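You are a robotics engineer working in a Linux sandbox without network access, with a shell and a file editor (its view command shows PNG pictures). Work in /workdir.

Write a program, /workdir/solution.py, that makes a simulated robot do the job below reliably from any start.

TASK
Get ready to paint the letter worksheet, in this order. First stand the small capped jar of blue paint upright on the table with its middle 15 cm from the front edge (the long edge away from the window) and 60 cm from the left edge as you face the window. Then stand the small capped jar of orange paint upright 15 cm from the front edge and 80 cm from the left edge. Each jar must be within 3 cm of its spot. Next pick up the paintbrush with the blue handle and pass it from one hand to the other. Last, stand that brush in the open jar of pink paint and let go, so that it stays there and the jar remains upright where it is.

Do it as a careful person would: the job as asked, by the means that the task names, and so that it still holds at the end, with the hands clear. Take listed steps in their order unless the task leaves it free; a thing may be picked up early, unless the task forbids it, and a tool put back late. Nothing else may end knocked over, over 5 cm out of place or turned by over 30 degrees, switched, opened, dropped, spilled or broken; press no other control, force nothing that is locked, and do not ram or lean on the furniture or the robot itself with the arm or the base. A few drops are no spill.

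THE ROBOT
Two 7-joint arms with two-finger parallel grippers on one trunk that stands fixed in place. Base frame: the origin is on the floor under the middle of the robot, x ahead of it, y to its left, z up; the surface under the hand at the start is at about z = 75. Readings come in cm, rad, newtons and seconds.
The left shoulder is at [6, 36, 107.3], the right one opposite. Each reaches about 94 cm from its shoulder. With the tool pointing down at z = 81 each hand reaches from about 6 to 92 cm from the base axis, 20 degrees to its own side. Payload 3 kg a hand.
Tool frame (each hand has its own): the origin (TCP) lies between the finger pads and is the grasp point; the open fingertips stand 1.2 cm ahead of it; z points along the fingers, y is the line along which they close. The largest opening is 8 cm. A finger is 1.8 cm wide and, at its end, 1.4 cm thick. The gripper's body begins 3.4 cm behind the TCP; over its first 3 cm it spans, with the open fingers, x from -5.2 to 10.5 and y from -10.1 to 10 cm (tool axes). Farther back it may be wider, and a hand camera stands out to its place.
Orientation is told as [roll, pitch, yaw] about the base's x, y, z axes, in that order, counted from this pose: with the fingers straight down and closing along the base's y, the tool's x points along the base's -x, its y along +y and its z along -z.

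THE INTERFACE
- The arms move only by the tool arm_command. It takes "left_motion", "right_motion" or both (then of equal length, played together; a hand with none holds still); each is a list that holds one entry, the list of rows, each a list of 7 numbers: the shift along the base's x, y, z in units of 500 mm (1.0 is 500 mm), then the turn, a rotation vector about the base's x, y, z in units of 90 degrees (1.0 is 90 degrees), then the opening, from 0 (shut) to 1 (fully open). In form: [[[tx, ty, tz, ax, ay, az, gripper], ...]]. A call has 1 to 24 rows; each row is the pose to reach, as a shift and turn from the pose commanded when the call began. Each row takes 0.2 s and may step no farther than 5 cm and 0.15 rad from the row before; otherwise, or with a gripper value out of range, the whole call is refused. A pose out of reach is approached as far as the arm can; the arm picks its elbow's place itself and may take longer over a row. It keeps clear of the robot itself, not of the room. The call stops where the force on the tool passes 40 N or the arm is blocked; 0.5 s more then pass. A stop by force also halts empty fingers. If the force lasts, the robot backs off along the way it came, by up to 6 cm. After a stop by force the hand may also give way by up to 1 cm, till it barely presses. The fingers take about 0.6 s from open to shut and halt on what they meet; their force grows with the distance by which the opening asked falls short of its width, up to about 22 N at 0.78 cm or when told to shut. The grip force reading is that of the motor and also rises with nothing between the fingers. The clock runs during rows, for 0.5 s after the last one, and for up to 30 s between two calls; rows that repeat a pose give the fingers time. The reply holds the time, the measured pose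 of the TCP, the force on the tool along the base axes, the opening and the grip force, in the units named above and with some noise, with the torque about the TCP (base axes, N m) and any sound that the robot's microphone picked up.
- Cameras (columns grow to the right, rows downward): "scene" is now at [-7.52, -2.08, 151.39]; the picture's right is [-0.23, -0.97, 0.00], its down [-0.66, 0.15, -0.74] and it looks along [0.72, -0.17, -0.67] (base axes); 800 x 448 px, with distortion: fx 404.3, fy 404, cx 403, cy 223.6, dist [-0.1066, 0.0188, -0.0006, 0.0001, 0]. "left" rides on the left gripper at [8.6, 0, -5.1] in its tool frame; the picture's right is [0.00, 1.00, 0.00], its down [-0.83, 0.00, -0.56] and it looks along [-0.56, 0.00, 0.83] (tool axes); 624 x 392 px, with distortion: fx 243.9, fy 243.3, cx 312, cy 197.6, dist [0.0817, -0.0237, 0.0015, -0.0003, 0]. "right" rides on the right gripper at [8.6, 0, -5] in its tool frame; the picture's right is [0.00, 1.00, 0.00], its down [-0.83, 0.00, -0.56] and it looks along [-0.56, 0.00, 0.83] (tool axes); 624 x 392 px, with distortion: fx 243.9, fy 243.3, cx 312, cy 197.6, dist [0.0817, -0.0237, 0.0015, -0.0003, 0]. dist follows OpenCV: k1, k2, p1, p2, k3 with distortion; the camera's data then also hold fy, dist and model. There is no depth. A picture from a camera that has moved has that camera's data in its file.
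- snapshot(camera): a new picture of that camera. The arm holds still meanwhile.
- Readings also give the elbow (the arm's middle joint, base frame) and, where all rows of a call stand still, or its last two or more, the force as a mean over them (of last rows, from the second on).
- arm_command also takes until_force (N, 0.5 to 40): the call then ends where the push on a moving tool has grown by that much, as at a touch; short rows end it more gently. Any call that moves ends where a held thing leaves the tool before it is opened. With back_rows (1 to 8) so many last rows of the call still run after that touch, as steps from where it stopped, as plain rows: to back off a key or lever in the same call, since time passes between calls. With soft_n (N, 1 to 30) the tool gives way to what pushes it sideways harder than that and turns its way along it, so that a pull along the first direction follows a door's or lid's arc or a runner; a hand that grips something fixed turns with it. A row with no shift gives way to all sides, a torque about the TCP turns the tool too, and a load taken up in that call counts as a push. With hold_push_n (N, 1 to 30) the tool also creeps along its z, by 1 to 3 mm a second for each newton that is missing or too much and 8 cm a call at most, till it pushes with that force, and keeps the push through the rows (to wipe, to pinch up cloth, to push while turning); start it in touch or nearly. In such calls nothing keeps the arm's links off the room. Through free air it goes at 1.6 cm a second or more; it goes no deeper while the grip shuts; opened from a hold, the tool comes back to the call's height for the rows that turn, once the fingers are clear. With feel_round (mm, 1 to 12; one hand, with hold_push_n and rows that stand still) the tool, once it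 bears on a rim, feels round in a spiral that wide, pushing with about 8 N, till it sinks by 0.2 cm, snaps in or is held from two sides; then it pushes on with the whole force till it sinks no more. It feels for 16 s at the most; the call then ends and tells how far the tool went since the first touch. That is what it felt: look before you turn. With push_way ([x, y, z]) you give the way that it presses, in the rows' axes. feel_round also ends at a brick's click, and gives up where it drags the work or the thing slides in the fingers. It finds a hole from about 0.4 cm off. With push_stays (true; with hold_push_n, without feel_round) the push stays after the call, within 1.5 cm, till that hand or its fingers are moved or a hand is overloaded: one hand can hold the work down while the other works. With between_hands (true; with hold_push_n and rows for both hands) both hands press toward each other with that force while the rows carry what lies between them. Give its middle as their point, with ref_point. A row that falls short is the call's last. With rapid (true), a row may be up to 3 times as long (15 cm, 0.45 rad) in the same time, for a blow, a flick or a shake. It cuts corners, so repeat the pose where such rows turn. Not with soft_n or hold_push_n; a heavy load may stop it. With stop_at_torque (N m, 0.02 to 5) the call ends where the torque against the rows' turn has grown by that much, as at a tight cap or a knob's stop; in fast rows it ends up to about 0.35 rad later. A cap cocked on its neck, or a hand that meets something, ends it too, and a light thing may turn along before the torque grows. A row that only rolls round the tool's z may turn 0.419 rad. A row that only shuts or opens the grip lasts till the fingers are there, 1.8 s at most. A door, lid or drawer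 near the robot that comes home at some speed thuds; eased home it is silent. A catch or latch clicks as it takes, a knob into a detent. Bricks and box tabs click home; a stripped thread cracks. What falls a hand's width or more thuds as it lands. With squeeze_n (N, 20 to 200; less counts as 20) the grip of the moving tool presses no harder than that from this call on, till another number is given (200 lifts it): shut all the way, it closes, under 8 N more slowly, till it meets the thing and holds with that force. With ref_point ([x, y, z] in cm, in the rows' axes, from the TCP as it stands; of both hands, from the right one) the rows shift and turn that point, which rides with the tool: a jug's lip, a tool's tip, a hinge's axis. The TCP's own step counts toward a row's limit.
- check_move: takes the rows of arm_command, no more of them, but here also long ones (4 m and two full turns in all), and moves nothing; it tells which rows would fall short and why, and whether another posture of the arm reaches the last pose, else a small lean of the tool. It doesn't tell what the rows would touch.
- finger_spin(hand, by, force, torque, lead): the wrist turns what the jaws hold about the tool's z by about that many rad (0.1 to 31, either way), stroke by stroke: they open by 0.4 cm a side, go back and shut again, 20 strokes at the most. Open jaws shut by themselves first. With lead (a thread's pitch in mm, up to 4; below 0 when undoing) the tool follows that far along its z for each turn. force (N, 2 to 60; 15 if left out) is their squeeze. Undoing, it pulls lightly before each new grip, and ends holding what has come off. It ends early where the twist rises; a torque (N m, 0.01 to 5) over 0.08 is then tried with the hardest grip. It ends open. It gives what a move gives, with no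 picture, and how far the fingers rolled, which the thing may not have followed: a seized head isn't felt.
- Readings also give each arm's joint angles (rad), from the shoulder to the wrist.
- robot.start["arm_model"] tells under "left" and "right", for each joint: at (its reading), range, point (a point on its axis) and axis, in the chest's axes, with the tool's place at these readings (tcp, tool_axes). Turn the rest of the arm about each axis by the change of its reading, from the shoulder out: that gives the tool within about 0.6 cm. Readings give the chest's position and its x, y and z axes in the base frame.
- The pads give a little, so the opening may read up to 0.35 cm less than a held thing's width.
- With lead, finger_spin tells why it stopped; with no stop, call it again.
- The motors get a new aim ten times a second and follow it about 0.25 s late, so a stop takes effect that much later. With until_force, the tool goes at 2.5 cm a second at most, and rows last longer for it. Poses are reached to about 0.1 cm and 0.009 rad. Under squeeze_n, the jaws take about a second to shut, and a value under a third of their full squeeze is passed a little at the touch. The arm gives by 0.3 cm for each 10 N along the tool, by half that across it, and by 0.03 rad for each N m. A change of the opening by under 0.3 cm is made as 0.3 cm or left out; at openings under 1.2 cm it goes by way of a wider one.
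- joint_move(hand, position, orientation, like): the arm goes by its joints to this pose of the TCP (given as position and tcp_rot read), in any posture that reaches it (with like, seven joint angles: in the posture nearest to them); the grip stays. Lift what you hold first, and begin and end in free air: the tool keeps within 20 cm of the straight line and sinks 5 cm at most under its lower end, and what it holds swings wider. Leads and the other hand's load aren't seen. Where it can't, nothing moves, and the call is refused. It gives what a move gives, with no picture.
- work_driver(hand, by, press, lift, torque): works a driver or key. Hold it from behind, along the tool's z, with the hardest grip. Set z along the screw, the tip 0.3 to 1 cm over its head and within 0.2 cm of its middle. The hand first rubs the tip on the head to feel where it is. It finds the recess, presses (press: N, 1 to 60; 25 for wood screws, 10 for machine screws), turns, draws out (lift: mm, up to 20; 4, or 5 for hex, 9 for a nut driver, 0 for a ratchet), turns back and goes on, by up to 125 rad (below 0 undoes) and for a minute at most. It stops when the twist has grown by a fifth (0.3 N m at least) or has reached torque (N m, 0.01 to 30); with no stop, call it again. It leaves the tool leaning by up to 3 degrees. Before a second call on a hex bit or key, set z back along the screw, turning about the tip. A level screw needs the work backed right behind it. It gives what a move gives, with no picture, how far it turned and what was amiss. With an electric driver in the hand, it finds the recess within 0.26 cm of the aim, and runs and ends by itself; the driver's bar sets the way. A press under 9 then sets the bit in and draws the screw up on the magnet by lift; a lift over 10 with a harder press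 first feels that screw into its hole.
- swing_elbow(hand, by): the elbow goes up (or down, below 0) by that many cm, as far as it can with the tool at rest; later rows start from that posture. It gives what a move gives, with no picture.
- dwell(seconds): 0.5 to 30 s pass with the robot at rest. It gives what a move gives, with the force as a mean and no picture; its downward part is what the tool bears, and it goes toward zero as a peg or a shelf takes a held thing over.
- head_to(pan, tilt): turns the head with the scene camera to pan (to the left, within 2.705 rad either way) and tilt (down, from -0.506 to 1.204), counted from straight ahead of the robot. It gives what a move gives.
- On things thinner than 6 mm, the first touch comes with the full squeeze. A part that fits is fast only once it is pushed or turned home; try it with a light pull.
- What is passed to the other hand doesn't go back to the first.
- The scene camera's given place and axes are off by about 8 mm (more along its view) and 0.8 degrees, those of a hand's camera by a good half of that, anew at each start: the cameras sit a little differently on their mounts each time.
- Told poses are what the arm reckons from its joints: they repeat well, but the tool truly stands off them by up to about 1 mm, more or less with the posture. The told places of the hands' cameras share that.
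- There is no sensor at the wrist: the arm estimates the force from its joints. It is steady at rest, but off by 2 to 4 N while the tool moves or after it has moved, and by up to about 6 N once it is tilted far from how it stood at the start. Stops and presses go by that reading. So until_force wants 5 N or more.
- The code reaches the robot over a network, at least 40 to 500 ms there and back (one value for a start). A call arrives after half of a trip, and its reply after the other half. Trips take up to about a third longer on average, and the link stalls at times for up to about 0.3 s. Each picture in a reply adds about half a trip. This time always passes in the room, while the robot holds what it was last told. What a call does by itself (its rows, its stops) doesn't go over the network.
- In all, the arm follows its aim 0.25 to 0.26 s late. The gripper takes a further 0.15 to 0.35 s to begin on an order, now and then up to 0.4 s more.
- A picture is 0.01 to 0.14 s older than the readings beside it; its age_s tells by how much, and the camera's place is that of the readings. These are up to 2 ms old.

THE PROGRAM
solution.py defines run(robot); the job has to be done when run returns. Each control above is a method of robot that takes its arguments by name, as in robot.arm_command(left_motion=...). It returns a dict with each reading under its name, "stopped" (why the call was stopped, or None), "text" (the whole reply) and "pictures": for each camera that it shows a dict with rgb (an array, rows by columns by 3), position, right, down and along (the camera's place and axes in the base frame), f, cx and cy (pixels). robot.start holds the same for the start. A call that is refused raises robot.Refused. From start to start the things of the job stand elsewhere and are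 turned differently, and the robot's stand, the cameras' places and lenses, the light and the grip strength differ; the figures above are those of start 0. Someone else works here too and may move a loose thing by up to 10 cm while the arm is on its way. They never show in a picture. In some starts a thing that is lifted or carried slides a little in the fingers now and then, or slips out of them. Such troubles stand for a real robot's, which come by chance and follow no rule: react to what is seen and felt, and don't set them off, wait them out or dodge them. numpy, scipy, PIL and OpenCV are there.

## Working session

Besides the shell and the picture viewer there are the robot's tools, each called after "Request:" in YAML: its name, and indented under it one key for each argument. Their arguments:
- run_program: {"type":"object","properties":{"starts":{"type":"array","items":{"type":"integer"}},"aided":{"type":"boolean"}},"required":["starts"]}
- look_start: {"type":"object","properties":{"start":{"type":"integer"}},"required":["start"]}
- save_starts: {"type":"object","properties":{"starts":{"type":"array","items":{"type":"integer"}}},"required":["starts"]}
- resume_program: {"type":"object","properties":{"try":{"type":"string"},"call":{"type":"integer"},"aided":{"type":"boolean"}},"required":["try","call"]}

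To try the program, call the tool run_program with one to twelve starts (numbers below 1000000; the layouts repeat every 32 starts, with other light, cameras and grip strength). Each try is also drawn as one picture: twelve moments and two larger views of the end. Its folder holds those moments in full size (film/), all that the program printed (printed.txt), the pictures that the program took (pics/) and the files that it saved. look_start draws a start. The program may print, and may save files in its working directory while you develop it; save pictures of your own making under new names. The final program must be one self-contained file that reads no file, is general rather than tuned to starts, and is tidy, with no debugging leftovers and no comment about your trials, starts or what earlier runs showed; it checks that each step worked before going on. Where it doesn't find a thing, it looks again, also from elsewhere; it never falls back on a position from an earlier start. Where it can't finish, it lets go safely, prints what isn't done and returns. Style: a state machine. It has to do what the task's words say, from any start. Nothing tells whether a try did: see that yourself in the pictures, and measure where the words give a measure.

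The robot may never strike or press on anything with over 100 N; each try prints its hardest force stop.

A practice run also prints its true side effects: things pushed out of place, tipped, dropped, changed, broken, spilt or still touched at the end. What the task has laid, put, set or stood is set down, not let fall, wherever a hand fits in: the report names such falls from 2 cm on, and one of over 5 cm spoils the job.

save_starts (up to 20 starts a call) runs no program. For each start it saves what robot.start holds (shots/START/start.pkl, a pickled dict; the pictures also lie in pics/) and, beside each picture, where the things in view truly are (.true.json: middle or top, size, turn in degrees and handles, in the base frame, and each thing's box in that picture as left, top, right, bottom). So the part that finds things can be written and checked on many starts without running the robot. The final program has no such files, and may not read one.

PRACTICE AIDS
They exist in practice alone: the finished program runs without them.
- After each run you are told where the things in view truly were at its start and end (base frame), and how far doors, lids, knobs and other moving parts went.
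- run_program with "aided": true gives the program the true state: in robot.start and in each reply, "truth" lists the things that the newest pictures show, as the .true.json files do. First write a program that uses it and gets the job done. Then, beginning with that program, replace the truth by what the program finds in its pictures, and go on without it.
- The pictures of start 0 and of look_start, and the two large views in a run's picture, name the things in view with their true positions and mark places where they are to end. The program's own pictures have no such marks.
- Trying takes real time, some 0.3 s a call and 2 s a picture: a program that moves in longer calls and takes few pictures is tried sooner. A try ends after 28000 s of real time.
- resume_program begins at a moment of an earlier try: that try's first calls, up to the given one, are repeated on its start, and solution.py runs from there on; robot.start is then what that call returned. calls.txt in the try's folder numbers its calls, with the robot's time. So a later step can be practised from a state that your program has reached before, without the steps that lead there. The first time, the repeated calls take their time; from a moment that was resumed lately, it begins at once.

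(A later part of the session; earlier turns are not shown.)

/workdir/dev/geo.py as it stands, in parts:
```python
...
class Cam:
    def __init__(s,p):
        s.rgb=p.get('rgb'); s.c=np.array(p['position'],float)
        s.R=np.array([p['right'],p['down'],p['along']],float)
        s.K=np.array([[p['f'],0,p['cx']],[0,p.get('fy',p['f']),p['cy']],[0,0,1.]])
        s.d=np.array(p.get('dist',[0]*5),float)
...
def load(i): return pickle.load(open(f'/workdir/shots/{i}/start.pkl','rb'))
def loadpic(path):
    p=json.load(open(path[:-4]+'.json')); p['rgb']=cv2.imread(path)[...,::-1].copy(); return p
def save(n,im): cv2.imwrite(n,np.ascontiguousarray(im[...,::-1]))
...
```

Request:
run_program:
  starts: [0,8,18,28,9,21]

```text
start 0: the program ran to its end; ended at 61 s after 29 calls; force stops 1, the hardest at 52 N; side effects: none; picture: runs/005_start0/film.png
truly, at the start (base frame, cm): 
truly, at the end (base frame, cm): 
8, 1.3] gap 8.0 []
left t 17.5 to [58. 10. 98.] -2.8 [0. 0.] err [-0.01 -0.01  0.08] [ 0.004 -0.006 -0.001] q [0.291, 0.202, 0.182, 2.056, -0.054, 0.883, -2.299] F [0.9, -0.2, 1.5] gap 8.0 []
left t 23.1 to [60. 12. 96.] -0.8 [0.3 0.3] err [-0.03  0.02 -0.1 ] [-0.001 -0.004  0.002] q [0.515, 0.482, -0.063, 1.646, -0.108, 1.415, -0.305] F [-1.2, -0.3, 2.0] gap 8.0 []
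left t 26.7 to [64. 12. 92.] 0 [0. 0.] err [ 0.02 -0.02  0.1 ] [0.005 0.    0.002] q [0.559, 0.422, -0.176, 1.902, 0.093, 0.827, 0.335] F [1.0, -0.2, 1.5] gap 8.0 []
left t 31.1 to [ 45.  40. 102.] 0 [0. 0.] err [ 0.13 -0.02 -0.04] [-0.005 -0.002 -0.003] q [0.302, -0.44, -0.401, 2.632, -0.204, 0.927, 0.054] F [0.1, -0.4, 0.6] gap 8.0 []
right t 33.8 to [ 52. -10. 100.] 0 [0. 0.] err [0.04 0.03 0.04] [-0.004  0.002  0.   ] q [0.351, 0.03, 0.166, 2.225, -0.009, 0.888, 0.522] F [-0.8, -3.0, -0.5] gap 8.0 []
right t 37.9 to [ 48. -10. 100.] 1.57 [0. 0.] err [-0.03 -0.07  0.03] [ 0.003 -0.     0.001] q [0.379, -0.073, 0.171, 2.351, 0.021, 0.86, -1.033] F [2.3, -2.5, 0.2] gap 8.0 []
right t 41.5 to [58. -8. 98.] 2.8 [0. 0.] err [0.   0.   0.04] [-0.005  0.002  0.002] q [0.311, 0.232, 0.192, 2.014, -0.061, 0.902, -2.267] F [-0.8, -4.4, -0.3] gap 8.0 []
right t 47.1 to [60. -8. 96.] 0.8 [-0.3  0.3] err [-0.03  0.02 -0.09] [-0.001 -0.005 -0.002] q [0.599, 0.546, -0.103, 1.545, -0.066, 1.461, -0.278] F [-0.1, -1.3, 0.4] gap 8.0 []
right t 50.7 to [64. -8. 92.] 0 [0. 0.] err [0.05 0.05 0.02] [ 0.001  0.002 -0.005] q [0.62, 0.468, -0.187, 1.831, 0.115, 0.853, 0.38] F [0.4, -2.3, 0.3] gap 8.0 []
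right t 54.6 to [ 42. -45.  82.] 0 [0. 0.] err [-0.02 -0.07  0.  ] [ 0.002 -0.002  0.004] q [0.183, 0.101, -0.391, 2.806, 0.169, 0.243, -0.372] F [1.9, -0.1, 0.9] gap 0.0 []
STOP stopped in row 3 (right hand): the force on the tool passed its limit at 52 N (the readings are from after the stop); the commanded pose is now the measured one
right t 58.2 to [ 42. -45.  72.] 0 [0. 0.] err [ 0.01 -0.05  4.21] [-0.002 -0.     0.003] q [0.023, 0.332, -0.143, 2.735, 0.529, 0.089, -0.642] F [0.6, -4.0, -0.1] gap 0.0 ['stops so far: 1, the hardest at 52 N', 'stopped in row 3 (right hand): the force on the tool passed its limit at 52 N (the readings are from after the stop); the commanded pose is now the measured one']
right t 60.5 to [ 42. -45. 100.] 0 [0. 0.] err [-0.08  0.   -0.07] [-0.002 -0.     0.002] q [0.206, -0.497, -0.464, 2.723, -0.281, 0.89, -0.03] F [0.6, -1.7, 0.0] gap 0.0 ['stops so far: 1, the hardest at 52 N']

start 8: the program ran to its end; ended at 64 s after 29 calls; force stops 0; side effects: none; picture: runs/005_start8/film.png
truly, at the start (base frame, cm): 
truly, at the end (base frame, cm): 
  0.003] q [0.337, -0.127, 0.141, 2.414, 0.026, 0.855, -1.107] F [-0.1, 0.2, 0.7] gap 8.0 []
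left t 18.0 to [58. 10. 98.] -2.8 [0. 0.] err [-0.05 -0.05  0.  ] [ 0.002  0.003 -0.003] q [0.311, 0.204, 0.159, 2.053, -0.042, 0.892, -2.309] F [-1.6, 0.0, -0.7] gap 8.0 []
left t 23.8 to [60. 12. 96.] -0.8 [0.3 0.3] err [-0.02  0.01  0.05] [ 0.001 -0.005  0.001] q [0.571, 0.483, -0.129, 1.644, -0.084, 1.415, -0.325] F [-0.7, -1.4, -0.1] gap 8.0 []
left t 27.8 to [64. 12. 92.] 0 [0. 0.] err [ 0.04  0.04 -0.05] [-0.007  0.002  0.002] q [0.578, 0.424, -0.201, 1.906, 0.122, 0.822, 0.312] F [-1.5, -0.4, -0.2] gap 8.0 []
left t 31.6 to [ 45.  40. 102.] 0 [0. 0.] err [-0.06  0.02  0.06] [-0.002 -0.004 -0.002] q [0.325, -0.454, -0.426, 2.635, -0.225, 0.934, 0.072] F [0.0, -2.1, -0.4] gap 8.0 []
right t 34.4 to [ 52. -10. 100.] 0 [0. 0.] err [ 0.01 -0.01 -0.06] [-0.004  0.002  0.   ] q [0.272, 0.03, 0.244, 2.229, -0.012, 0.887, 0.524] F [1.2, 1.1, -0.5] gap 8.0 []
right t 38.8 to [ 48. -10. 100.] 1.57 [0. 0.] err [-0.04  0.01  0.01] [0.002 0.    0.006] q [0.307, -0.073, 0.246, 2.349, 0.026, 0.862, -1.042] F [3.0, -0.5, -0.5] gap 8.0 []
right t 42.6 to [58. -8. 98.] 2.8 [0. 0.] err [0.03 0.02 0.06] [-0.008  0.004 -0.006] q [0.246, 0.237, 0.26, 2.011, -0.082, 0.911, -2.243] F [0.3, 0.7, 0.0] gap 8.0 []
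right t 48.5 to [60. -8. 96.] 0.8 [-0.3  0.3] err [ 0.   -0.06  0.01] [-0.005 -0.001  0.001] q [0.518, 0.545, -0.005, 1.539, -0.113, 1.471, -0.251] F [1.6, 0.4, 0.2] gap 8.0 []
right t 52.4 to [64. -8. 92.] 0 [0. 0.] err [ 0.05 -0.04 -0.03] [ 0.001 -0.003  0.   ] q [0.569, 0.463, -0.131, 1.838, 0.075, 0.843, 0.401] F [1.6, 0.1, 1.1] gap 8.0 []
right t 56.7 to [ 42. -45.  82.] 0 [0. 0.] err [-0.13  0.05  0.03] [0.002 0.    0.006] q [0.131, 0.096, -0.342, 2.81, 0.136, 0.244, -0.347] F [1.1, 0.5, 0.4] gap 0.0 []
STOP stopped in row 2 (right hand): the force on the tool changed by as much as was asked; the commanded pose now lies on the row's line, as far along as the tool got
right t 60.3 to [ 42. -45.  72.] 0 [0. 0.] err [0.05 0.08 4.24] [ 0.002  0.002 -0.003] q [-0.051, 0.325, -0.098, 2.745, 0.398, 0.082, -0.536] F [1.2, -0.2, 4.2] gap 0.0 ["stopped in row 2 (right hand): the force on the tool changed by as much as was asked; the commanded pose now lies on the row's line, as far along as the tool got"]
right t 62.6 to [ 42. -45. 100.] 0 [0. 0.] err [-0.11 -0.04 -0.04] [-0.002 -0.002 -0.004] q [0.094, -0.478, -0.351, 2.726, -0.209, 0.878, -0.082] F [0.7, -0.9, -0.3] gap 0.0 []

start 18: the program ran to its end; ended at 54 s after 29 calls; force stops 0; side effects: none; picture: runs/005_start18/film.png
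truly, at the start (base frame, cm): 
truly, at the end (base frame, cm): 
0.002  0.003] q [0.281, -0.129, 0.199, 2.412, 0.03, 0.853, -1.108] F [-1.0, 0.9, 1.4] gap 8.01 []
left t 15.3 to [58. 10. 98.] -2.8 [0. 0.] err [-0.02 -0.04  0.04] [-0.001  0.003 -0.001] q [0.257, 0.206, 0.215, 2.053, -0.052, 0.89, -2.3] F [-1.4, -0.4, -0.2] gap 8.01 []
left t 20.4 to [60. 12. 96.] -0.8 [0.3 0.3] err [ 0.02  0.09 -0.05] [0.004 0.002 0.003] q [0.492, 0.487, -0.038, 1.637, -0.119, 1.426, -0.3] F [-0.7, 0.0, 1.4] gap 8.01 []
left t 23.4 to [64. 12. 92.] 0 [0. 0.] err [-0.02 -0.03  0.06] [-0.002 -0.002 -0.   ] q [0.503, 0.415, -0.117, 1.908, 0.065, 0.82, 0.351] F [-1.1, -0.4, 1.6] gap 8.01 []
left t 26.5 to [ 45.  40. 102.] 0 [0. 0.] err [-0.04  0.01 -0.09] [-0.002 -0.002 -0.002] q [0.258, -0.438, -0.36, 2.637, -0.185, 0.925, 0.04] F [-0.9, -0.3, 0.7] gap 8.01 []
right t 28.9 to [ 52. -10. 100.] 0 [0. 0.] err [-0.03 -0.03 -0.01] [-0.003  0.002 -0.002] q [0.325, 0.028, 0.19, 2.229, -0.01, 0.887, 0.524] F [-0.1, -0.3, 1.1] gap 8.01 []
right t 32.6 to [ 48. -10. 100.] 1.57 [0. 0.] err [0.04 0.   0.07] [0.002 0.    0.008] q [0.354, -0.072, 0.197, 2.346, 0.021, 0.864, -1.04] F [-0.9, 0.6, 1.6] gap 8.01 []
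right t 36.4 to [58. -8. 98.] 2.8 [0. 0.] err [-0.02  0.04 -0.06] [-0.002  0.003 -0.006] q [0.286, 0.234, 0.216, 2.018, -0.065, 0.901, -2.257] F [-0.4, 0.7, 0.8] gap 8.01 []
right t 41.4 to [60. -8. 96.] 0.8 [-0.3  0.3] err [ 0.02 -0.02 -0.01] [-0.003 -0.003  0.   ] q [0.585, 0.545, -0.086, 1.543, -0.075, 1.464, -0.274] F [0.6, 0.7, 0.7] gap 8.01 []
right t 44.6 to [64. -8. 92.] 0 [0. 0.] err [-0.09 -0.03 -0.03] [ 0.003 -0.002  0.003] q [0.604, 0.463, -0.169, 1.843, 0.105, 0.843, 0.38] F [-1.8, -0.7, 1.0] gap 8.01 []
right t 48.8 to [ 42. -45.  82.] 0 [0. 0.] err [ 0.11  0.09 -0.02] [0.002 0.002 0.005] q [0.171, 0.103, -0.375, 2.801, 0.157, 0.25, -0.36] F [-0.1, 0.7, 0.6] gap 0.0 []
STOP stopped in row 2 (right hand): the force on the tool changed by as much as was asked; the commanded pose now lies on the row's line, as far along as the tool got
right t 52.2 to [ 42. -45.  72.] 0 [0. 0.] err [ 0.1  -0.01  4.25] [ 0.002  0.002 -0.003] q [0.016, 0.33, -0.14, 2.733, 0.51, 0.094, -0.621] F [-1.8, 0.0, 1.3] gap 0.0 ["stopped in row 2 (right hand): the force on the tool changed by as much as was asked; the commanded pose now lies on the row's line, as far along as the tool got"]
right t 54.2 to [ 42. -45. 100.] 0 [0. 0.] err [-0.03  0.01 -0.06] [-0.002 -0.002  0.003] q [0.183, -0.492, -0.442, 2.723, -0.265, 0.885, -0.045] F [-0.1, 1.2, 0.1] gap 0.0 []

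start 28: the program ran to its end; ended at 53 s after 29 calls; force stops 1, the hardest at 40 N; side effects: none; picture: runs/005_start28/film.png
truly, at the start (base frame, cm): 
truly, at the end (base frame, cm): 
0.0] gap 7.99 []
left t 15.5 to [58. 10. 98.] -2.8 [0. 0.] err [0.05 0.07 0.01] [-0.003  0.003  0.002] q [0.312, 0.204, 0.155, 2.054, -0.037, 0.887, -2.311] F [-1.6, -1.7, 1.0] gap 7.99 []
left t 20.6 to [60. 12. 96.] -0.8 [0.3 0.3] err [-0.03 -0.05 -0.01] [-0.001  0.003  0.007] q [0.574, 0.489, -0.136, 1.637, -0.072, 1.424, -0.328] F [0.2, 0.5, -1.3] gap 7.99 []
left t 23.6 to [64. 12. 92.] 0 [0. 0.] err [ 0.03 -0.01  0.06] [ 0.005 -0.    -0.007] q [0.59, 0.424, -0.211, 1.902, 0.112, 0.829, 0.314] F [0.1, -0.3, -0.9] gap 7.99 []
left t 26.7 to [ 45.  40. 102.] 0 [0. 0.] err [-0.08  0.04 -0.04] [-0.002 -0.002 -0.   ] q [0.333, -0.454, -0.435, 2.635, -0.23, 0.934, 0.077] F [1.2, -0.6, -1.1] gap 7.99 []
right t 29.2 to [ 52. -10. 100.] 0 [0. 0.] err [-0.06  0.04 -0.03] [-0.003  0.002  0.   ] q [0.335, 0.03, 0.182, 2.229, -0.009, 0.887, 0.522] F [0.4, -1.2, 0.7] gap 7.99 []
right t 32.8 to [ 48. -10. 100.] 1.57 [0. 0.] err [ 0.07 -0.09  0.03] [ 0.003  0.002 -0.001] q [0.363, -0.07, 0.187, 2.347, 0.021, 0.864, -1.033] F [1.6, 0.5, 0.6] gap 7.99 []
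right t 35.9 to [58. -8. 98.] 2.8 [0. 0.] err [-0.04  0.1   0.04] [ 0.002 -0.001  0.005] q [0.297, 0.23, 0.208, 2.019, -0.059, 0.897, -2.269] F [0.2, -0.6, 0.9] gap 7.99 []
right t 41.0 to [60. -8. 96.] 0.8 [-0.3  0.3] err [ 0.07 -0.08 -0.02] [-0.001 -0.001 -0.006] q [0.583, 0.546, -0.089, 1.539, -0.068, 1.466, -0.272] F [-2.2, 0.8, 1.7] gap 7.99 []
right t 44.0 to [64. -8. 92.] 0 [0. 0.] err [-0.06  0.04 -0.02] [0.006 0.003 0.002] q [0.606, 0.464, -0.171, 1.838, 0.11, 0.848, 0.379] F [0.1, -0.1, 0.9] gap 7.99 []
right t 47.5 to [ 42. -45.  82.] 0 [0. 0.] err [-0.02 -0.05  0.08] [ 0.    -0.005  0.002] q [0.171, 0.098, -0.38, 2.81, 0.154, 0.239, -0.358] F [0.2, 1.0, 0.1] gap 0.0 []
STOP stopped in row 2 (right hand): the force on the tool passed its limit at 40 N (the readings are from after the stop); the commanded pose is now the measured one
right t 50.8 to [ 42. -45.  72.] 0 [0. 0.] err [0.01 0.04 4.23] [-0.002 -0.002 -0.   ] q [0.014, 0.33, -0.134, 2.74, 0.51, 0.086, -0.621] F [1.0, -0.2, 1.2] gap 0.0 ['stops so far: 1, the hardest at 40 N', 'stopped in row 2 (right hand): the force on the tool passed its limit at 40 N (the readings are from after the stop); the commanded pose is now the measured one']
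right t 53.0 to [ 42. -45. 100.] 0 [0. 0.] err [-0.01  0.01  0.03] [-0.004 -0.003 -0.   ] q [0.197, -0.497, -0.454, 2.721, -0.278, 0.888, -0.031] F [0.7, 0.8, -1.9] gap 0.0 ['stops so far: 1, the hardest at 40 N']

start 9: the program ran to its end; ended at 69 s after 29 calls; force stops 0; side effects: none; picture: runs/005_start9/film.png
truly, at the start (base frame, cm): 
truly, at the end (base frame, cm): 
 -0.     0.004] q [0.326, -0.129, 0.154, 2.414, 0.033, 0.852, -1.11] F [0.1, 0.4, -0.1] gap 7.99 []
left t 20.9 to [58. 10. 98.] -2.8 [0. 0.] err [-0.05  0.1   0.03] [0.005 0.002 0.001] q [0.302, 0.202, 0.168, 2.054, -0.047, 0.892, -2.304] F [-0.1, 0.1, -0.4] gap 7.99 []
left t 26.9 to [60. 12. 96.] -0.8 [0.3 0.3] err [ 0.01  0.   -0.03] [ 0.001 -0.005 -0.005] q [0.525, 0.482, -0.075, 1.644, -0.106, 1.414, -0.314] F [-0.7, -0.5, 0.4] gap 7.99 []
left t 31.0 to [64. 12. 92.] 0 [0. 0.] err [0.01 0.01 0.02] [0.    0.005 0.   ] q [0.569, 0.422, -0.19, 1.902, 0.108, 0.831, 0.321] F [-0.6, -1.0, -0.2] gap 7.99 []
left t 35.2 to [ 45.  40. 102.] 0 [0. 0.] err [-0.02  0.   -0.02] [-0.003 -0.004 -0.002] q [0.319, -0.452, -0.419, 2.637, -0.218, 0.929, 0.066] F [0.2, 0.0, -0.1] gap 7.99 []
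right t 38.0 to [ 52. -10. 100.] 0 [0. 0.] err [-0.01  0.02  0.03] [-0.002  0.     0.   ] q [0.251, 0.028, 0.264, 2.229, -0.012, 0.887, 0.524] F [0.3, 2.4, 0.6] gap 7.99 []
right t 42.6 to [ 48. -10. 100.] 1.57 [0. 0.] err [-0.04 -0.03  0.01] [0.003 0.    0.006] q [0.29, -0.073, 0.264, 2.351, 0.028, 0.86, -1.044] F [1.2, 1.4, -0.3] gap 7.99 []
right t 46.6 to [58. -8. 98.] 2.8 [0. 0.] err [0.01 0.07 0.05] [-0.006 -0.002  0.001] q [0.23, 0.236, 0.278, 2.016, -0.091, 0.902, -2.244] F [0.2, 0.4, 0.6] gap 7.99 []
right t 52.9 to [60. -8. 96.] 0.8 [-0.3  0.3] err [-0.03 -0.09 -0.03] [-0.006 -0.006 -0.008] q [0.51, 0.543, 0.007, 1.545, -0.119, 1.466, -0.236] F [0.3, 1.3, -0.4] gap 7.99 []
right t 56.9 to [64. -8. 92.] 0 [0. 0.] err [ 0.07  0.01 -0.06] [ 0.    -0.002  0.001] q [0.524, 0.463, -0.08, 1.836, 0.045, 0.845, 0.419] F [0.2, 0.8, 0.5] gap 7.99 []
right t 61.7 to [ 42. -45.  82.] 0 [0. 0.] err [-0.1  -0.01  0.06] [ 0.004  0.002 -0.   ] q [0.079, 0.093, -0.297, 2.808, 0.122, 0.248, -0.333] F [0.5, 1.4, 0.0] gap 0.0 []
STOP stopped in row 2 (right hand): the force on the tool changed by as much as was asked; the commanded pose now lies on the row's line, as far along as the tool got
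right t 65.5 to [ 42. -45.  72.] 0 [0. 0.] err [0.07 0.03 4.26] [ 0.002  0.002 -0.   ] q [-0.045, 0.325, -0.101, 2.744, 0.414, 0.084, -0.553] F [-0.7, 0.0, 1.9] gap 0.0 ["stopped in row 2 (right hand): the force on the tool changed by as much as was asked; the commanded pose now lies on the row's line, as far along as the tool got"]
right t 67.9 to [ 42. -45. 100.] 0 [0. 0.] err [-0.13 -0.05 -0.08] [ 0.    -0.002  0.   ] q [0.101, -0.48, -0.36, 2.728, -0.211, 0.876, -0.084] F [0.0, 0.8, -0.4] gap 0.0 []

start 21: the program ran to its end; ended at 55 s after 29 calls; force stops 0; side effects: none; picture: runs/005_start21/film.png
truly, at the start (base frame, cm): 
truly, at the end (base frame, cm): 
q [0.34, -0.127, 0.141, 2.41, 0.016, 0.857, -1.103] F [0.0, 0.4, -0.7] gap 7.99 []
left t 17.2 to [58. 10. 98.] -2.8 [0. 0.] err [-0.04 -0.09 -0.09] [ 0.006  0.004 -0.   ] q [0.312, 0.208, 0.159, 2.049, -0.045, 0.894, -2.302] F [-1.1, 0.2, 1.7] gap 7.99 []
left t 22.3 to [60. 12. 96.] -0.8 [0.3 0.3] err [0.01 0.01 0.04] [ 0.006 -0.    -0.001] q [0.567, 0.489, -0.124, 1.637, -0.086, 1.424, -0.325] F [-0.3, 0.4, 0.9] gap 7.99 []
left t 25.5 to [64. 12. 92.] 0 [0. 0.] err [ 0.   -0.03  0.  ] [ 0.003 -0.002  0.004] q [0.579, 0.422, -0.199, 1.908, 0.106, 0.82, 0.328] F [-0.5, -0.3, 0.6] gap 7.99 []
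left t 28.6 to [ 45.  40. 102.] 0 [0. 0.] err [-0.04 -0.02 -0.05] [ 0.001 -0.003  0.   ] q [0.332, -0.454, -0.431, 2.637, -0.23, 0.93, 0.079] F [-1.0, 0.3, 0.8] gap 7.99 []
right t 31.0 to [ 52. -10. 100.] 0 [0. 0.] err [ 0.03 -0.02 -0.05] [-0.004  0.001  0.   ] q [0.304, 0.03, 0.211, 2.227, -0.01, 0.887, 0.522] F [1.5, 0.8, 0.0] gap 7.99 []
right t 34.8 to [ 48. -10. 100.] 1.57 [0. 0.] err [-0.01 -0.02  0.09] [ 0.004 -0.     0.001] q [0.337, -0.073, 0.215, 2.349, 0.024, 0.864, -1.035] F [0.3, 0.3, -0.1] gap 7.99 []
right t 37.9 to [58. -8. 98.] 2.8 [0. 0.] err [ 0.03 -0.04  0.  ] [-0.005  0.002  0.   ] q [0.272, 0.236, 0.232, 2.014, -0.073, 0.904, -2.257] F [-1.6, 1.5, 1.1] gap 7.99 []
right t 43.0 to [60. -8. 96.] 0.8 [-0.3  0.3] err [-0.01  0.14  0.03] [-0.005 -0.003 -0.005] q [0.571, 0.548, -0.066, 1.536, -0.084, 1.47, -0.262] F [1.7, 0.3, -1.2] gap 7.99 []
right t 46.1 to [64. -8. 92.] 0 [0. 0.] err [-0.03 -0.03  0.02] [ 0.005 -0.004  0.   ] q [0.586, 0.459, -0.152, 1.843, 0.094, 0.84, 0.389] F [-1.5, 1.1, -0.2] gap 7.99 []
right t 49.6 to [ 42. -45.  82.] 0 [0. 0.] err [-0.01 -0.02  0.  ] [-0.     0.002  0.007] q [0.148, 0.099, -0.358, 2.806, 0.147, 0.244, -0.358] F [0.5, -0.2, -0.6] gap 0.0 []
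STOP stopped in row 2 (right hand): the force on the tool changed by as much as was asked; the commanded pose now lies on the row's line, as far along as the tool got
right t 52.9 to [ 42. -45.  72.] 0 [0. 0.] err [ 0.05 -0.03  4.22] [-0.001  0.003  0.007] q [-0.003, 0.328, -0.129, 2.738, 0.469, 0.087, -0.6] F [0.8, -0.7, 0.4] gap 0.0 ["stopped in row 2 (right hand): the force on the tool changed by as much as was asked; the commanded pose now lies on the row's line, as far along as the tool got"]
right t 55.1 to [ 42. -45. 100.] 0 [0. 0.] err [-0.09 -0.01 -0.05] [-0.001  0.    -0.004] q [0.166, -0.489, -0.422, 2.721, -0.253, 0.887, -0.047] F [-1.4, 0.0, 0.7] gap 0.0 []
```

```bash
cd /workdir/runs/005_start8/pics; ls; python3 -c "
import cv2,numpy as np,glob
fs=sorted(f for f in glob.glob('*.png') if 'scene' not in f)[2:]
ims=[cv2.imread(f) for f in fs]
cv2.imwrite('/tmp/z.png',np.vstack([np.hstack(ims[i:i+3]) for i in range(0,12,3)]))"
```

```text
000_left.json
000_left.png
000_right.json
000_right.png
000_scene.json
000_scene.png
002_right.json
002_right.png
005_left.json
005_left.png
007_left.json
007_left.png
010_left.json
010_left.png
012_left.json
012_left.png
015_left.json
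015_left.png
017_left.json
017_left.png
021_right.json
021_right.png
024_right.json
024_right.png
026_right.json
026_right.png
029_right.json
029_right.png
031_right.json
031_right.png
037_scene.json
037_scene.png
```

View /tmp/z.png

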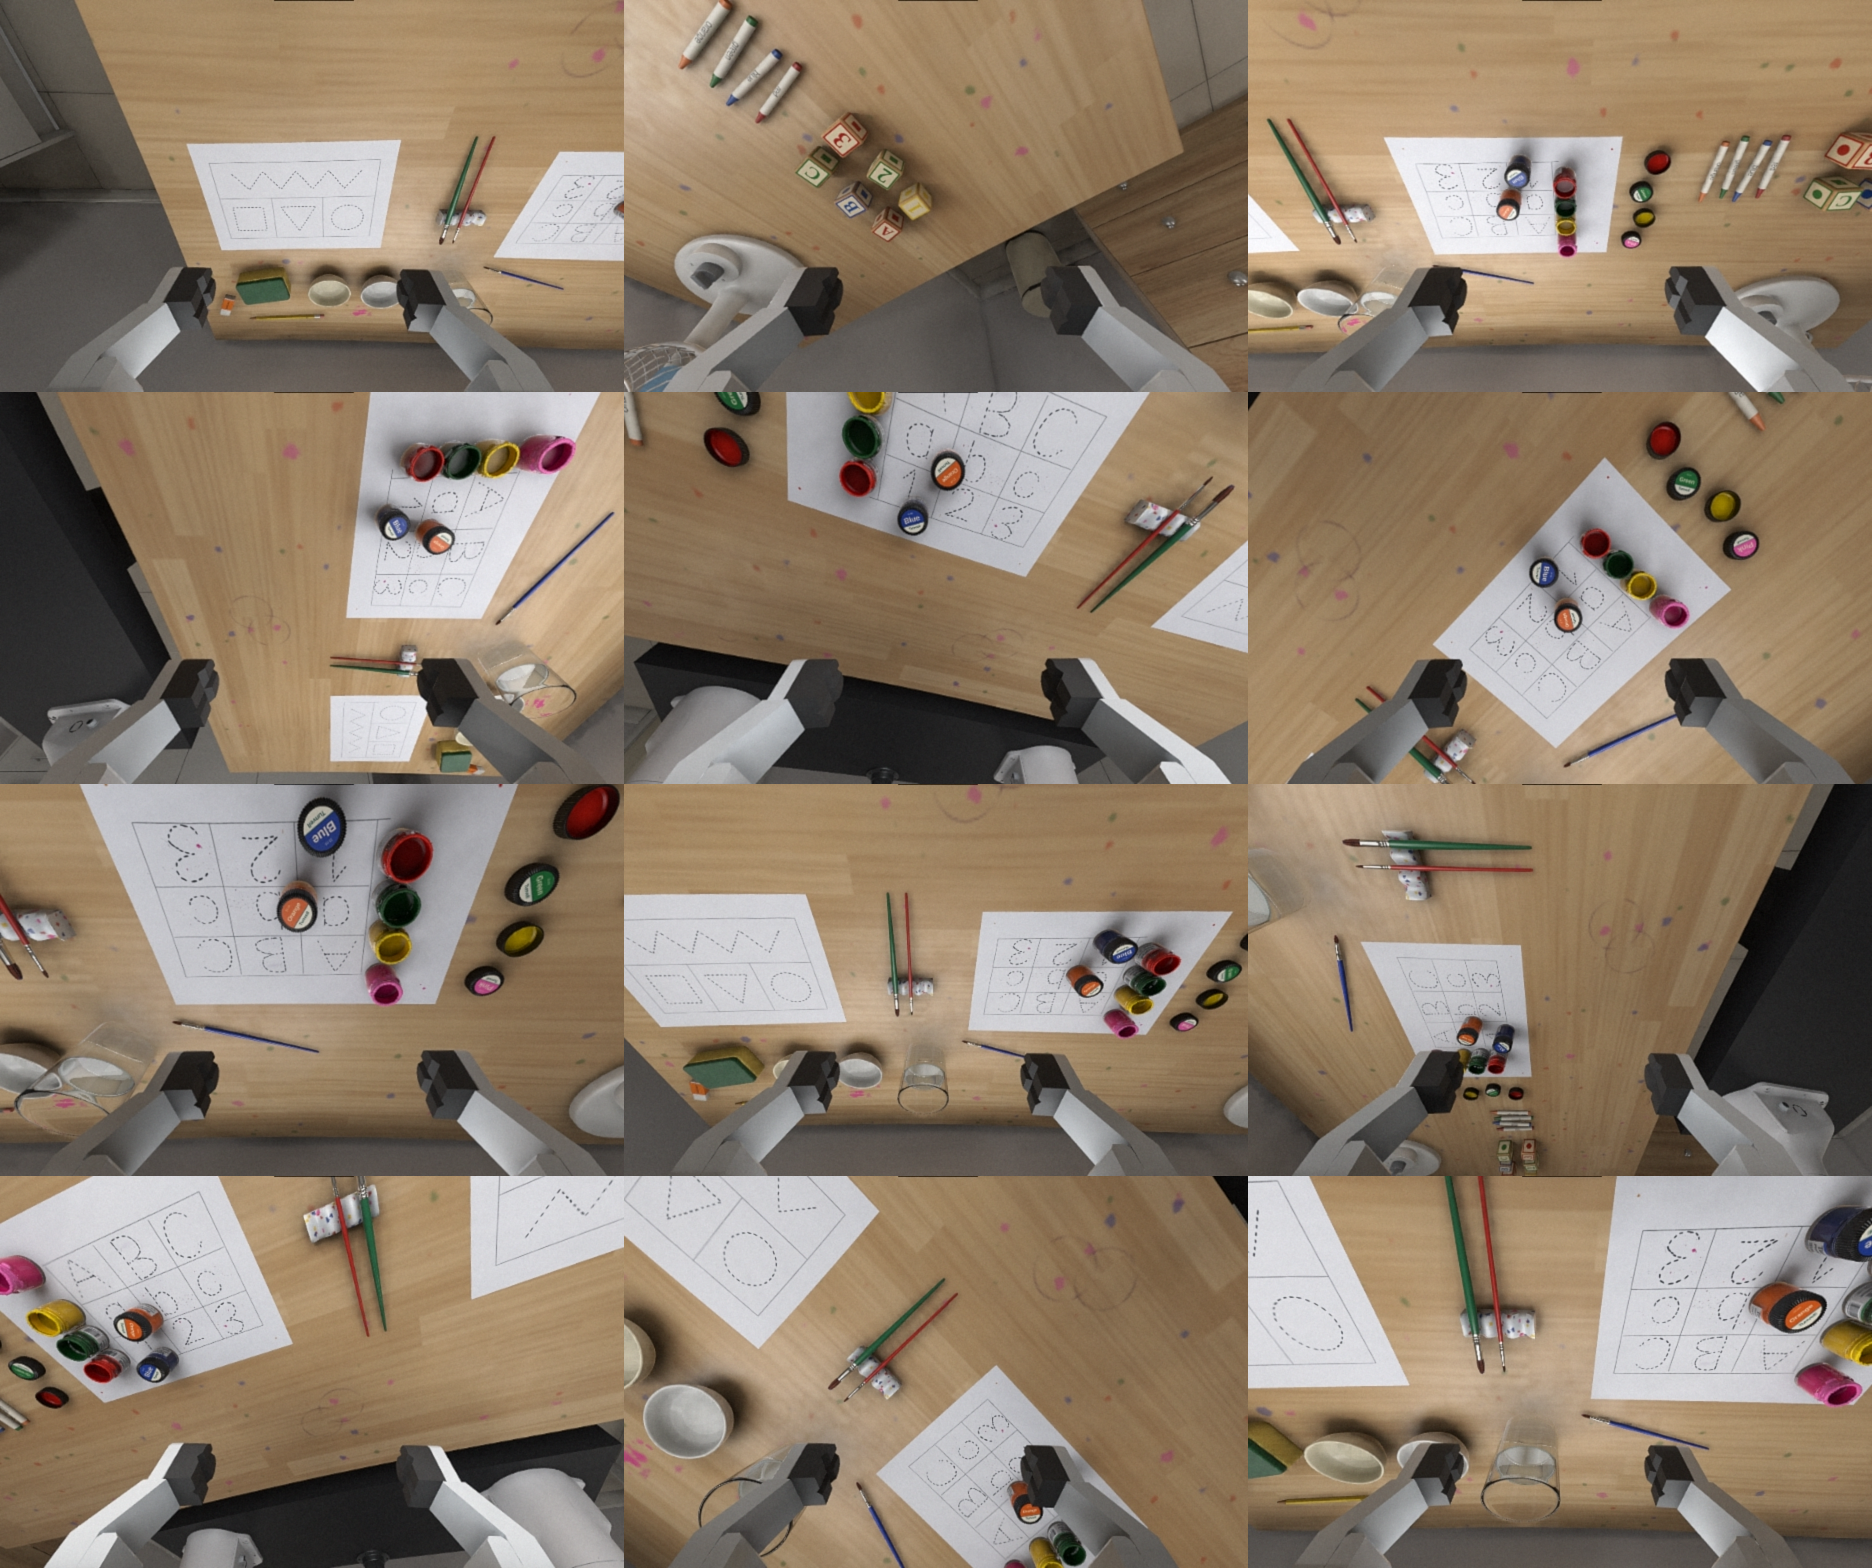

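```bash
cd /workdir/dev; cat > cal.py <<'E'
import numpy as np, cv2, glob, sys, time, itertools
from scipy.spatial.transform import Rotation as Rot
from scipy.optimize import least_squares
from geo import loadpic, save
class View:
    def __init__(s,p,name):
        s.name=name; s.rgb=p['rgb']; s.c0=np.array(p['position'],float)
        u,_,vt=np.linalg.svd(np.array([p['right'],p['down'],p['along']],float)); s.R0=u@vt
        s.K=np.array([[p['f'],0,p['cx']],[0,p.get('fy',p['f']),p['cy']],[0,0,1.]]); s.d=np.array(p['dist'],float)
        s.set(np.zeros(6))
        s.mask=np.full(s.rgb.shape[:2],255,np.uint8); s.mask[:4]=0
        for poly in ([(160,262),(220,262),(220,330),(120,392),(40,392),(140,315)],):
            poly=np.array(poly); cv2.fillPoly(s.mask,[poly],0); cv2.fillPoly(s.mask,[poly*[-1,1]+[624,0]],0)
        s.mask=cv2.erode(s.mask,np.ones((35,35),np.uint8),borderValue=255); s.mask[4:40]=255
    def set(s,e): s.c=s.c0+e[:3]@s.R0; s.R=Rot.from_rotvec(e[3:6]).as_matrix().T@s.R0
    def proj(s,P):
        q=(np.asarray(P,float)-s.c)@s.R.T
        z=np.maximum(q[...,2],1e-6);x=q[...,0]/z;y=q[...,1]/z
        k1,k2,p1,p2,k3=s.d; r2=np.minimum(x*x+y*y,10); bad=(r2>2.6)|(q[...,2]<=0)
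        g=1+k1*r2+k2*r2*r2+k3*r2**3
        xd=x*g+2*p1*x*y+p2*(r2+2*x*x); yd=y*g+p1*(r2+2*y*y)+2*p2*x*y
        uv=np.stack([xd*s.K[0,0]+s.K[0,2],yd*s.K[1,1]+s.K[1,2]],-1); uv[bad]=-1e4
        return uv
    def top(s,z,box,res):
        x0,x1,y0,y1=box
        X,Y=np.meshgrid(np.arange(x0,x1,res),np.arange(y0,y1,res),indexing='ij')
        P=np.stack([X,Y,np.full_like(X,z)],-1); uv=s.proj(P).astype(np.float32)
        ok=(cv2.remap(s.mask,uv[...,0],uv[...,1],cv2.INTER_NEAREST)>0)&(np.linalg.norm(P-s.c,axis=-1)<1.9*(s.c[2]-z))
        return cv2.remap(s.rgb,uv[...,0],uv[...,1],cv2.INTER_LINEAR),ok
def matches(views,z,box,res=0.15,half=9,reach=12):
    F=[]
    for v in views:
        im,ok=v.top(z,box,res)
        lab=cv2.cvtColor(im,cv2.COLOR_RGB2Lab).astype(np.float32)*[1,1.5,1.5]
        lab=lab.astype(np.float32)
        f=cv2.GaussianBlur(lab,(0,0),1.2)-cv2.GaussianBlur(lab,(0,0),4)
        ok=cv2.erode(ok.astype(np.uint8),np.ones((2*half+5,)*2,np.uint8),borderValue=0)
        F.append((f,ok))
    out=[]
    for i,j in itertools.combinations(range(len(views)),2):
        (f,a),(g,b)=F[i],F[j]; both=a&b; m=half+reach
        both[:m]=both[-m:]=0; both[:,:m]=both[:,-m:]=0
        if not both.any(): continue
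        pts=cv2.goodFeaturesToTrack(np.clip(f[...,0]-f[...,2]*.5,-12,12),150,0.03,12,mask=both,blockSize=9)
        if pts is None: continue
        for c,r in pts[:,0].astype(int):
            s=cv2.matchTemplate(g[r-m:r+m+1,c-m:c+m+1],f[r-half:r+half+1,c-half:c+half+1],cv2.TM_CCOEFF_NORMED)
            _,best,_,(dc,dr)=cv2.minMaxLoc(s)
            if best<0.8 or not(0<dc<2*reach and 0<dr<2*reach): continue
            w=s[dr-1:dr+2,dc-1:dc+2]
            gr=np.array([w[2,1]-w[0,1],w[1,2]-w[1,0]])/2
            H=-np.array([[w[2,1]+w[0,1]-2*w[1,1],(w[2,2]+w[0,0]-w[0,2]-w[2,0])/4],[0,w[1,2]+w[1,0]-2*w[1,1]]]); H[1,0]=H[0,1]
            if np.linalg.eigvalsh(H)[0]<0.02: continue
            d=np.linalg.solve(H,gr)+[dr-reach,dc-reach]
            p=np.array([box[0]+r*res,box[2]+c*res,z]); q=p+[d[0]*res,d[1]*res,0]
            out.append((i,j,*(views[i].R@(p-views[i].c)),*(views[j].R@(q-views[j].c))))
    return np.array(out)
def calibrate(views,z=75.,verbose=True,zsig=0.3):
    names=sorted({v.name for v in views}); x=np.r_[np.zeros(6*len(names)),0]
    sig=np.r_[np.tile([.5,.5,.7,.01,.01,.01],len(names)),zsig]
    for reach,fs in ((13,0.2),(4,0.05)):
        M=matches(views,z+x[-1],(25,95,-50,55),reach=reach); I=M[:,0].astype(int);J=M[:,1].astype(int)
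        def gaps(x):
            for v in views: k=names.index(v.name); v.set(x[6*k:6*k+6])
            C=np.array([v.c for v in views]);R=np.array([v.R for v in views])
            def hit(I,r):
                r=np.einsum('ni,nij->nj',r,R[I]); return C[I,:2]+r[:,:2]*((z+x[-1]-C[I,2])/r[:,2])[:,None]
            return hit(I,M[:,2:5])-hit(J,M[:,5:8])
        for f in (fs*3,fs,fs):
            w=1/np.sqrt(1+(np.linalg.norm(gaps(x),axis=1)/f)**2)
            for _ in range(3):
                r=least_squares(lambda x:np.r_[(gaps(x)*w[:,None]).ravel()/0.15,x/sig],x,x_scale=sig); x=r.x
                w=1/(1+(np.linalg.norm(gaps(x),axis=1)/f)**2)
        e=np.linalg.norm(gaps(x),axis=1)
        if verbose: print(len(M),'med',np.median(e).round(3),'in',(e<.15).sum(),np.round(x[:-1].reshape(-1,6)*[1,1,1,57.3,57.3,57.3],2).tolist(),'z',round(z+x[-1],3))
    if verbose: print('  sd',(np.sqrt(np.diag(np.linalg.inv(r.jac.T@r.jac)))*np.r_[np.tile([1,1,1,57.3,57.3,57.3],len(names)),1]).round(3))
    return x
def run_views(d):
    fs=sorted(f for f in glob.glob(d+'/pics/*.png') if 'scene' not in f)
    return [View(loadpic(f),'left' if 'left' in f else 'right') for f in fs]
if __name__=='__main__':
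    for d in sorted(glob.glob('/workdir/runs/005_*')):
        V=run_views(d); t=time.time(); print(d); calibrate(V); print(time.time()-t)
        for n in ('left','right'): calibrate([v for v in V if v.name==n],zsig=3)
E
python3 cal.py
```

```text
/workdir/runs/005_start0
2629 med 0.059 in 2042 [[0.1, -0.25, -0.05, -0.12, -0.07, -0.11], [-0.03, -0.15, -0.29, 0.13, 0.31, 0.04]] z 75.017
2420 med 0.053 in 2044 [[0.13, -0.28, -0.05, -0.16, -0.1, -0.13], [-0.04, -0.16, -0.29, 0.13, 0.33, 0.04]] z 75.008
  sd [0.027 0.031 0.023 0.045 0.039 0.024 0.015 0.023 0.021 0.03  0.023 0.017
 0.025]
6.441668272018433
561 med 0.087 in 322 [[0.09, -0.21, -0.12, -0.11, -0.09, -0.04]] z 75.038
445 med 0.059 in 315 [[0.08, -0.2, -0.15, -0.1, -0.07, -0.02]] z 75.007
  sd [0.038 0.056 0.062 0.069 0.061 0.056 0.067]
947 med 0.044 in 773 [[-0.03, -0.16, -0.29, 0.13, 0.33, 0.03]] z 74.986
896 med 0.04 in 783 [[-0.03, -0.16, -0.29, 0.14, 0.34, 0.03]] z 74.98
  sd [0.019 0.029 0.032 0.036 0.03  0.026 0.035]
/workdir/runs/005_start18
3194 med 0.055 in 2503 [[-0.36, -0.26, -0.45, 0.12, -0.22, 0.17], [0.32, -0.32, -0.03, -0.18, 0.38, -0.15]] z 75.012
2974 med 0.047 in 2582 [[-0.36, -0.25, -0.46, 0.12, -0.22, 0.17], [0.32, -0.32, -0.03, -0.19, 0.38, -0.15]] z 75.015
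  sd [0.018 0.025 0.022 0.034 0.024 0.017 0.014 0.023 0.021 0.032 0.02  0.014
 0.024]
7.415338516235352
817 med 0.08 in 504 [[-0.36, -0.31, -0.36, 0.1, -0.22, 0.13]] z 74.997
658 med 0.06 in 510 [[-0.36, -0.31, -0.37, 0.09, -0.2, 0.12]] z 74.98
  sd [0.028 0.042 0.053 0.051 0.042 0.049 0.054]
1065 med 0.039 in 841 [[0.31, -0.33, -0.02, -0.2, 0.38, -0.14]] z 75.044
985 med 0.036 in 842 [[0.31, -0.33, -0.02, -0.21, 0.39, -0.14]] z 75.041
  sd [0.018 0.031 0.032 0.04  0.027 0.022 0.035]
/workdir/runs/005_start21
2884 med 0.054 in 2308 [[0.22, -0.02, 0.22, -0.26, -0.09, -0.02], [-0.04, 0.09, -0.39, -0.4, -0.07, -0.02]] z 75.045
2616 med 0.046 in 2272 [[0.23, -0.01, 0.23, -0.24, -0.11, -0.01], [-0.04, 0.1, -0.38, -0.38, -0.06, -0.02]] z 75.039
  sd [0.017 0.026 0.021 0.036 0.025 0.018 0.016 0.023 0.021 0.03  0.023 0.016
 0.024]
6.4627978801727295
646 med 0.057 in 424 [[0.23, -0.07, 0.3, -0.27, -0.09, -0.04]] z 74.98
551 med 0.04 in 431 [[0.23, -0.07, 0.3, -0.26, -0.09, -0.03]] z 74.956
  sd [0.022 0.04  0.04  0.049 0.038 0.034 0.046]
1005 med 0.052 in 839 [[-0.05, 0.1, -0.4, -0.39, -0.05, -0.03]] z 75.088
911 med 0.046 in 819 [[-0.05, 0.1, -0.4, -0.38, -0.04, -0.04]] z 75.078
  sd [0.02  0.031 0.031 0.038 0.03  0.023 0.037]
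/workdir/runs/005_start28
2879 med 0.081 in 1988 [[0.34, -0.48, -0.36, -0.34, 0.02, -0.21], [0.41, -0.22, -0.36, -0.03, 0.83, -0.38]] z 74.983
2544 med 0.067 in 2035 [[0.34, -0.49, -0.35, -0.35, 0.02, -0.22], [0.41, -0.23, -0.34, -0.03, 0.82, -0.36]] z 74.96
  sd [0.024 0.029 0.025 0.038 0.033 0.024 0.019 0.026 0.025 0.036 0.03  0.023
 0.028]
7.249022960662842
754 med 0.137 in 396 [[0.29, -0.53, -0.21, -0.37, 0.06, -0.19]] z 75.052
599 med 0.092 in 403 [[0.29, -0.52, -0.25, -0.37, 0.04, -0.14]] z 75.016
  sd [0.044 0.053 0.068 0.066 0.076 0.091 0.069]
1045 med 0.072 in 774 [[0.4, -0.23, -0.38, -0.05, 0.83, -0.35]] z 74.985
947 med 0.066 in 770 [[0.41, -0.22, -0.36, -0.03, 0.82, -0.32]] z 74.964
  sd [0.025 0.036 0.039 0.047 0.042 0.042 0.044]
/workdir/runs/005_start8
3152 med 0.042 in 2533 [[-0.12, 0.45, 0.22, -0.36, -0.25, 0.33], [0.2, 0.13, -0.7, -0.06, 0.18, -0.64]] z 74.96
2973 med 0.034 in 2646 [[-0.12, 0.44, 0.22, -0.38, -0.25, 0.33], [0.2, 0.13, -0.7, -0.06, 0.18, -0.64]] z 74.955
  sd [0.014 0.021 0.018 0.03  0.02  0.014 0.012 0.02  0.018 0.027 0.017 0.013
 0.02 ]
6.800121307373047
738 med 0.049 in 483 [[-0.12, 0.44, 0.22, -0.39, -0.25, 0.34]] z 74.993
588 med 0.034 in 472 [[-0.12, 0.44, 0.21, -0.39, -0.24, 0.33]] z 74.973
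  sd [0.021 0.036 0.039 0.046 0.036 0.033 0.043]
1161 med 0.039 in 941 [[0.21, 0.13, -0.71, -0.06, 0.15, -0.62]] z 74.95
1085 med 0.036 in 940 [[0.21, 0.13, -0.7, -0.05, 0.16, -0.62]] z 74.938
  sd [0.016 0.028 0.029 0.034 0.024 0.02  0.032]
/workdir/runs/005_start9
2848 med 0.061 in 2161 [[-0.04, -0.19, -1.13, -0.14, 0.74, 0.23], [-0.09, 0.3, -0.41, 0.38, 0.15, -0.11]] z 75.009
2643 med 0.052 in 2228 [[-0.05, -0.19, -1.13, -0.14, 0.76, 0.24], [-0.1, 0.3, -0.39, 0.41, 0.16, -0.09]] z 74.997
  sd [0.022 0.026 0.022 0.033 0.028 0.018 0.016 0.026 0.023 0.038 0.024 0.018
 0.025]
6.57499885559082
776 med 0.074 in 480 [[-0.05, -0.21, -1.08, -0.15, 0.7, 0.33]] z 75.004
665 med 0.05 in 491 [[-0.05, -0.22, -1.08, -0.16, 0.69, 0.35]] z 74.964
  sd [0.026 0.039 0.045 0.044 0.042 0.043 0.047]
997 med 0.054 in 769 [[-0.09, 0.33, -0.44, 0.4, 0.11, -0.05]] z 75.033
925 med 0.046 in 797 [[-0.09, 0.33, -0.43, 0.41, 0.11, -0.04]] z 75.019
  sd [0.019 0.033 0.033 0.045 0.029 0.025 0.035]
```

```bash
cd /workdir/dev; cat > m1.py <<'E'
from cal import *
import pickle
C={}
for d in sorted(glob.glob('/workdir/runs/005_*')):
    V=run_views(d); C[d]=calibrate(V,verbose=False)
pickle.dump(C,open('cal005.pkl','wb'))
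E
python3 m1.py; cat > m2.py <<'E'
from cal import *
import pickle
C=pickle.load(open('cal005.pkl','rb'))
def get(n):
    d=f'/workdir/runs/005_start{n}'; V=run_views(d)
    for v in V: v.set(C[d][:6] if v.name=='left' else C[d][6:12])
    return V
def grid(im,box,res):
    im=im.copy()
    for x in range(box[0],box[1]): r=int((x-box[0])/res); cv2.line(im,(0,r),(6+10*(x%5==0),r),(255,0,0))
    for y in range(box[2],box[3]): r=int((y-box[2])/res); cv2.line(im,(r,0),(r,6+10*(y%5==0)),(255,0,0))
    return im
if __name__=='__main__':
    V=get(28); box=(32,58,-32,-20)
    a=np.hstack([grid(V[k].top(75.3,box,0.04)[0],box,.04) for k in (2,9,10,11,12)])
    V=get(0); box=(52,78,-20,-8)
    b=np.hstack([grid(V[k].top(76,box,0.04)[0],box,.04) for k in (9,10,11,12,13)])
    save('/tmp/z.png',np.vstack([a,b]))
E
python3 m2.py
```

```text
(no output)
```

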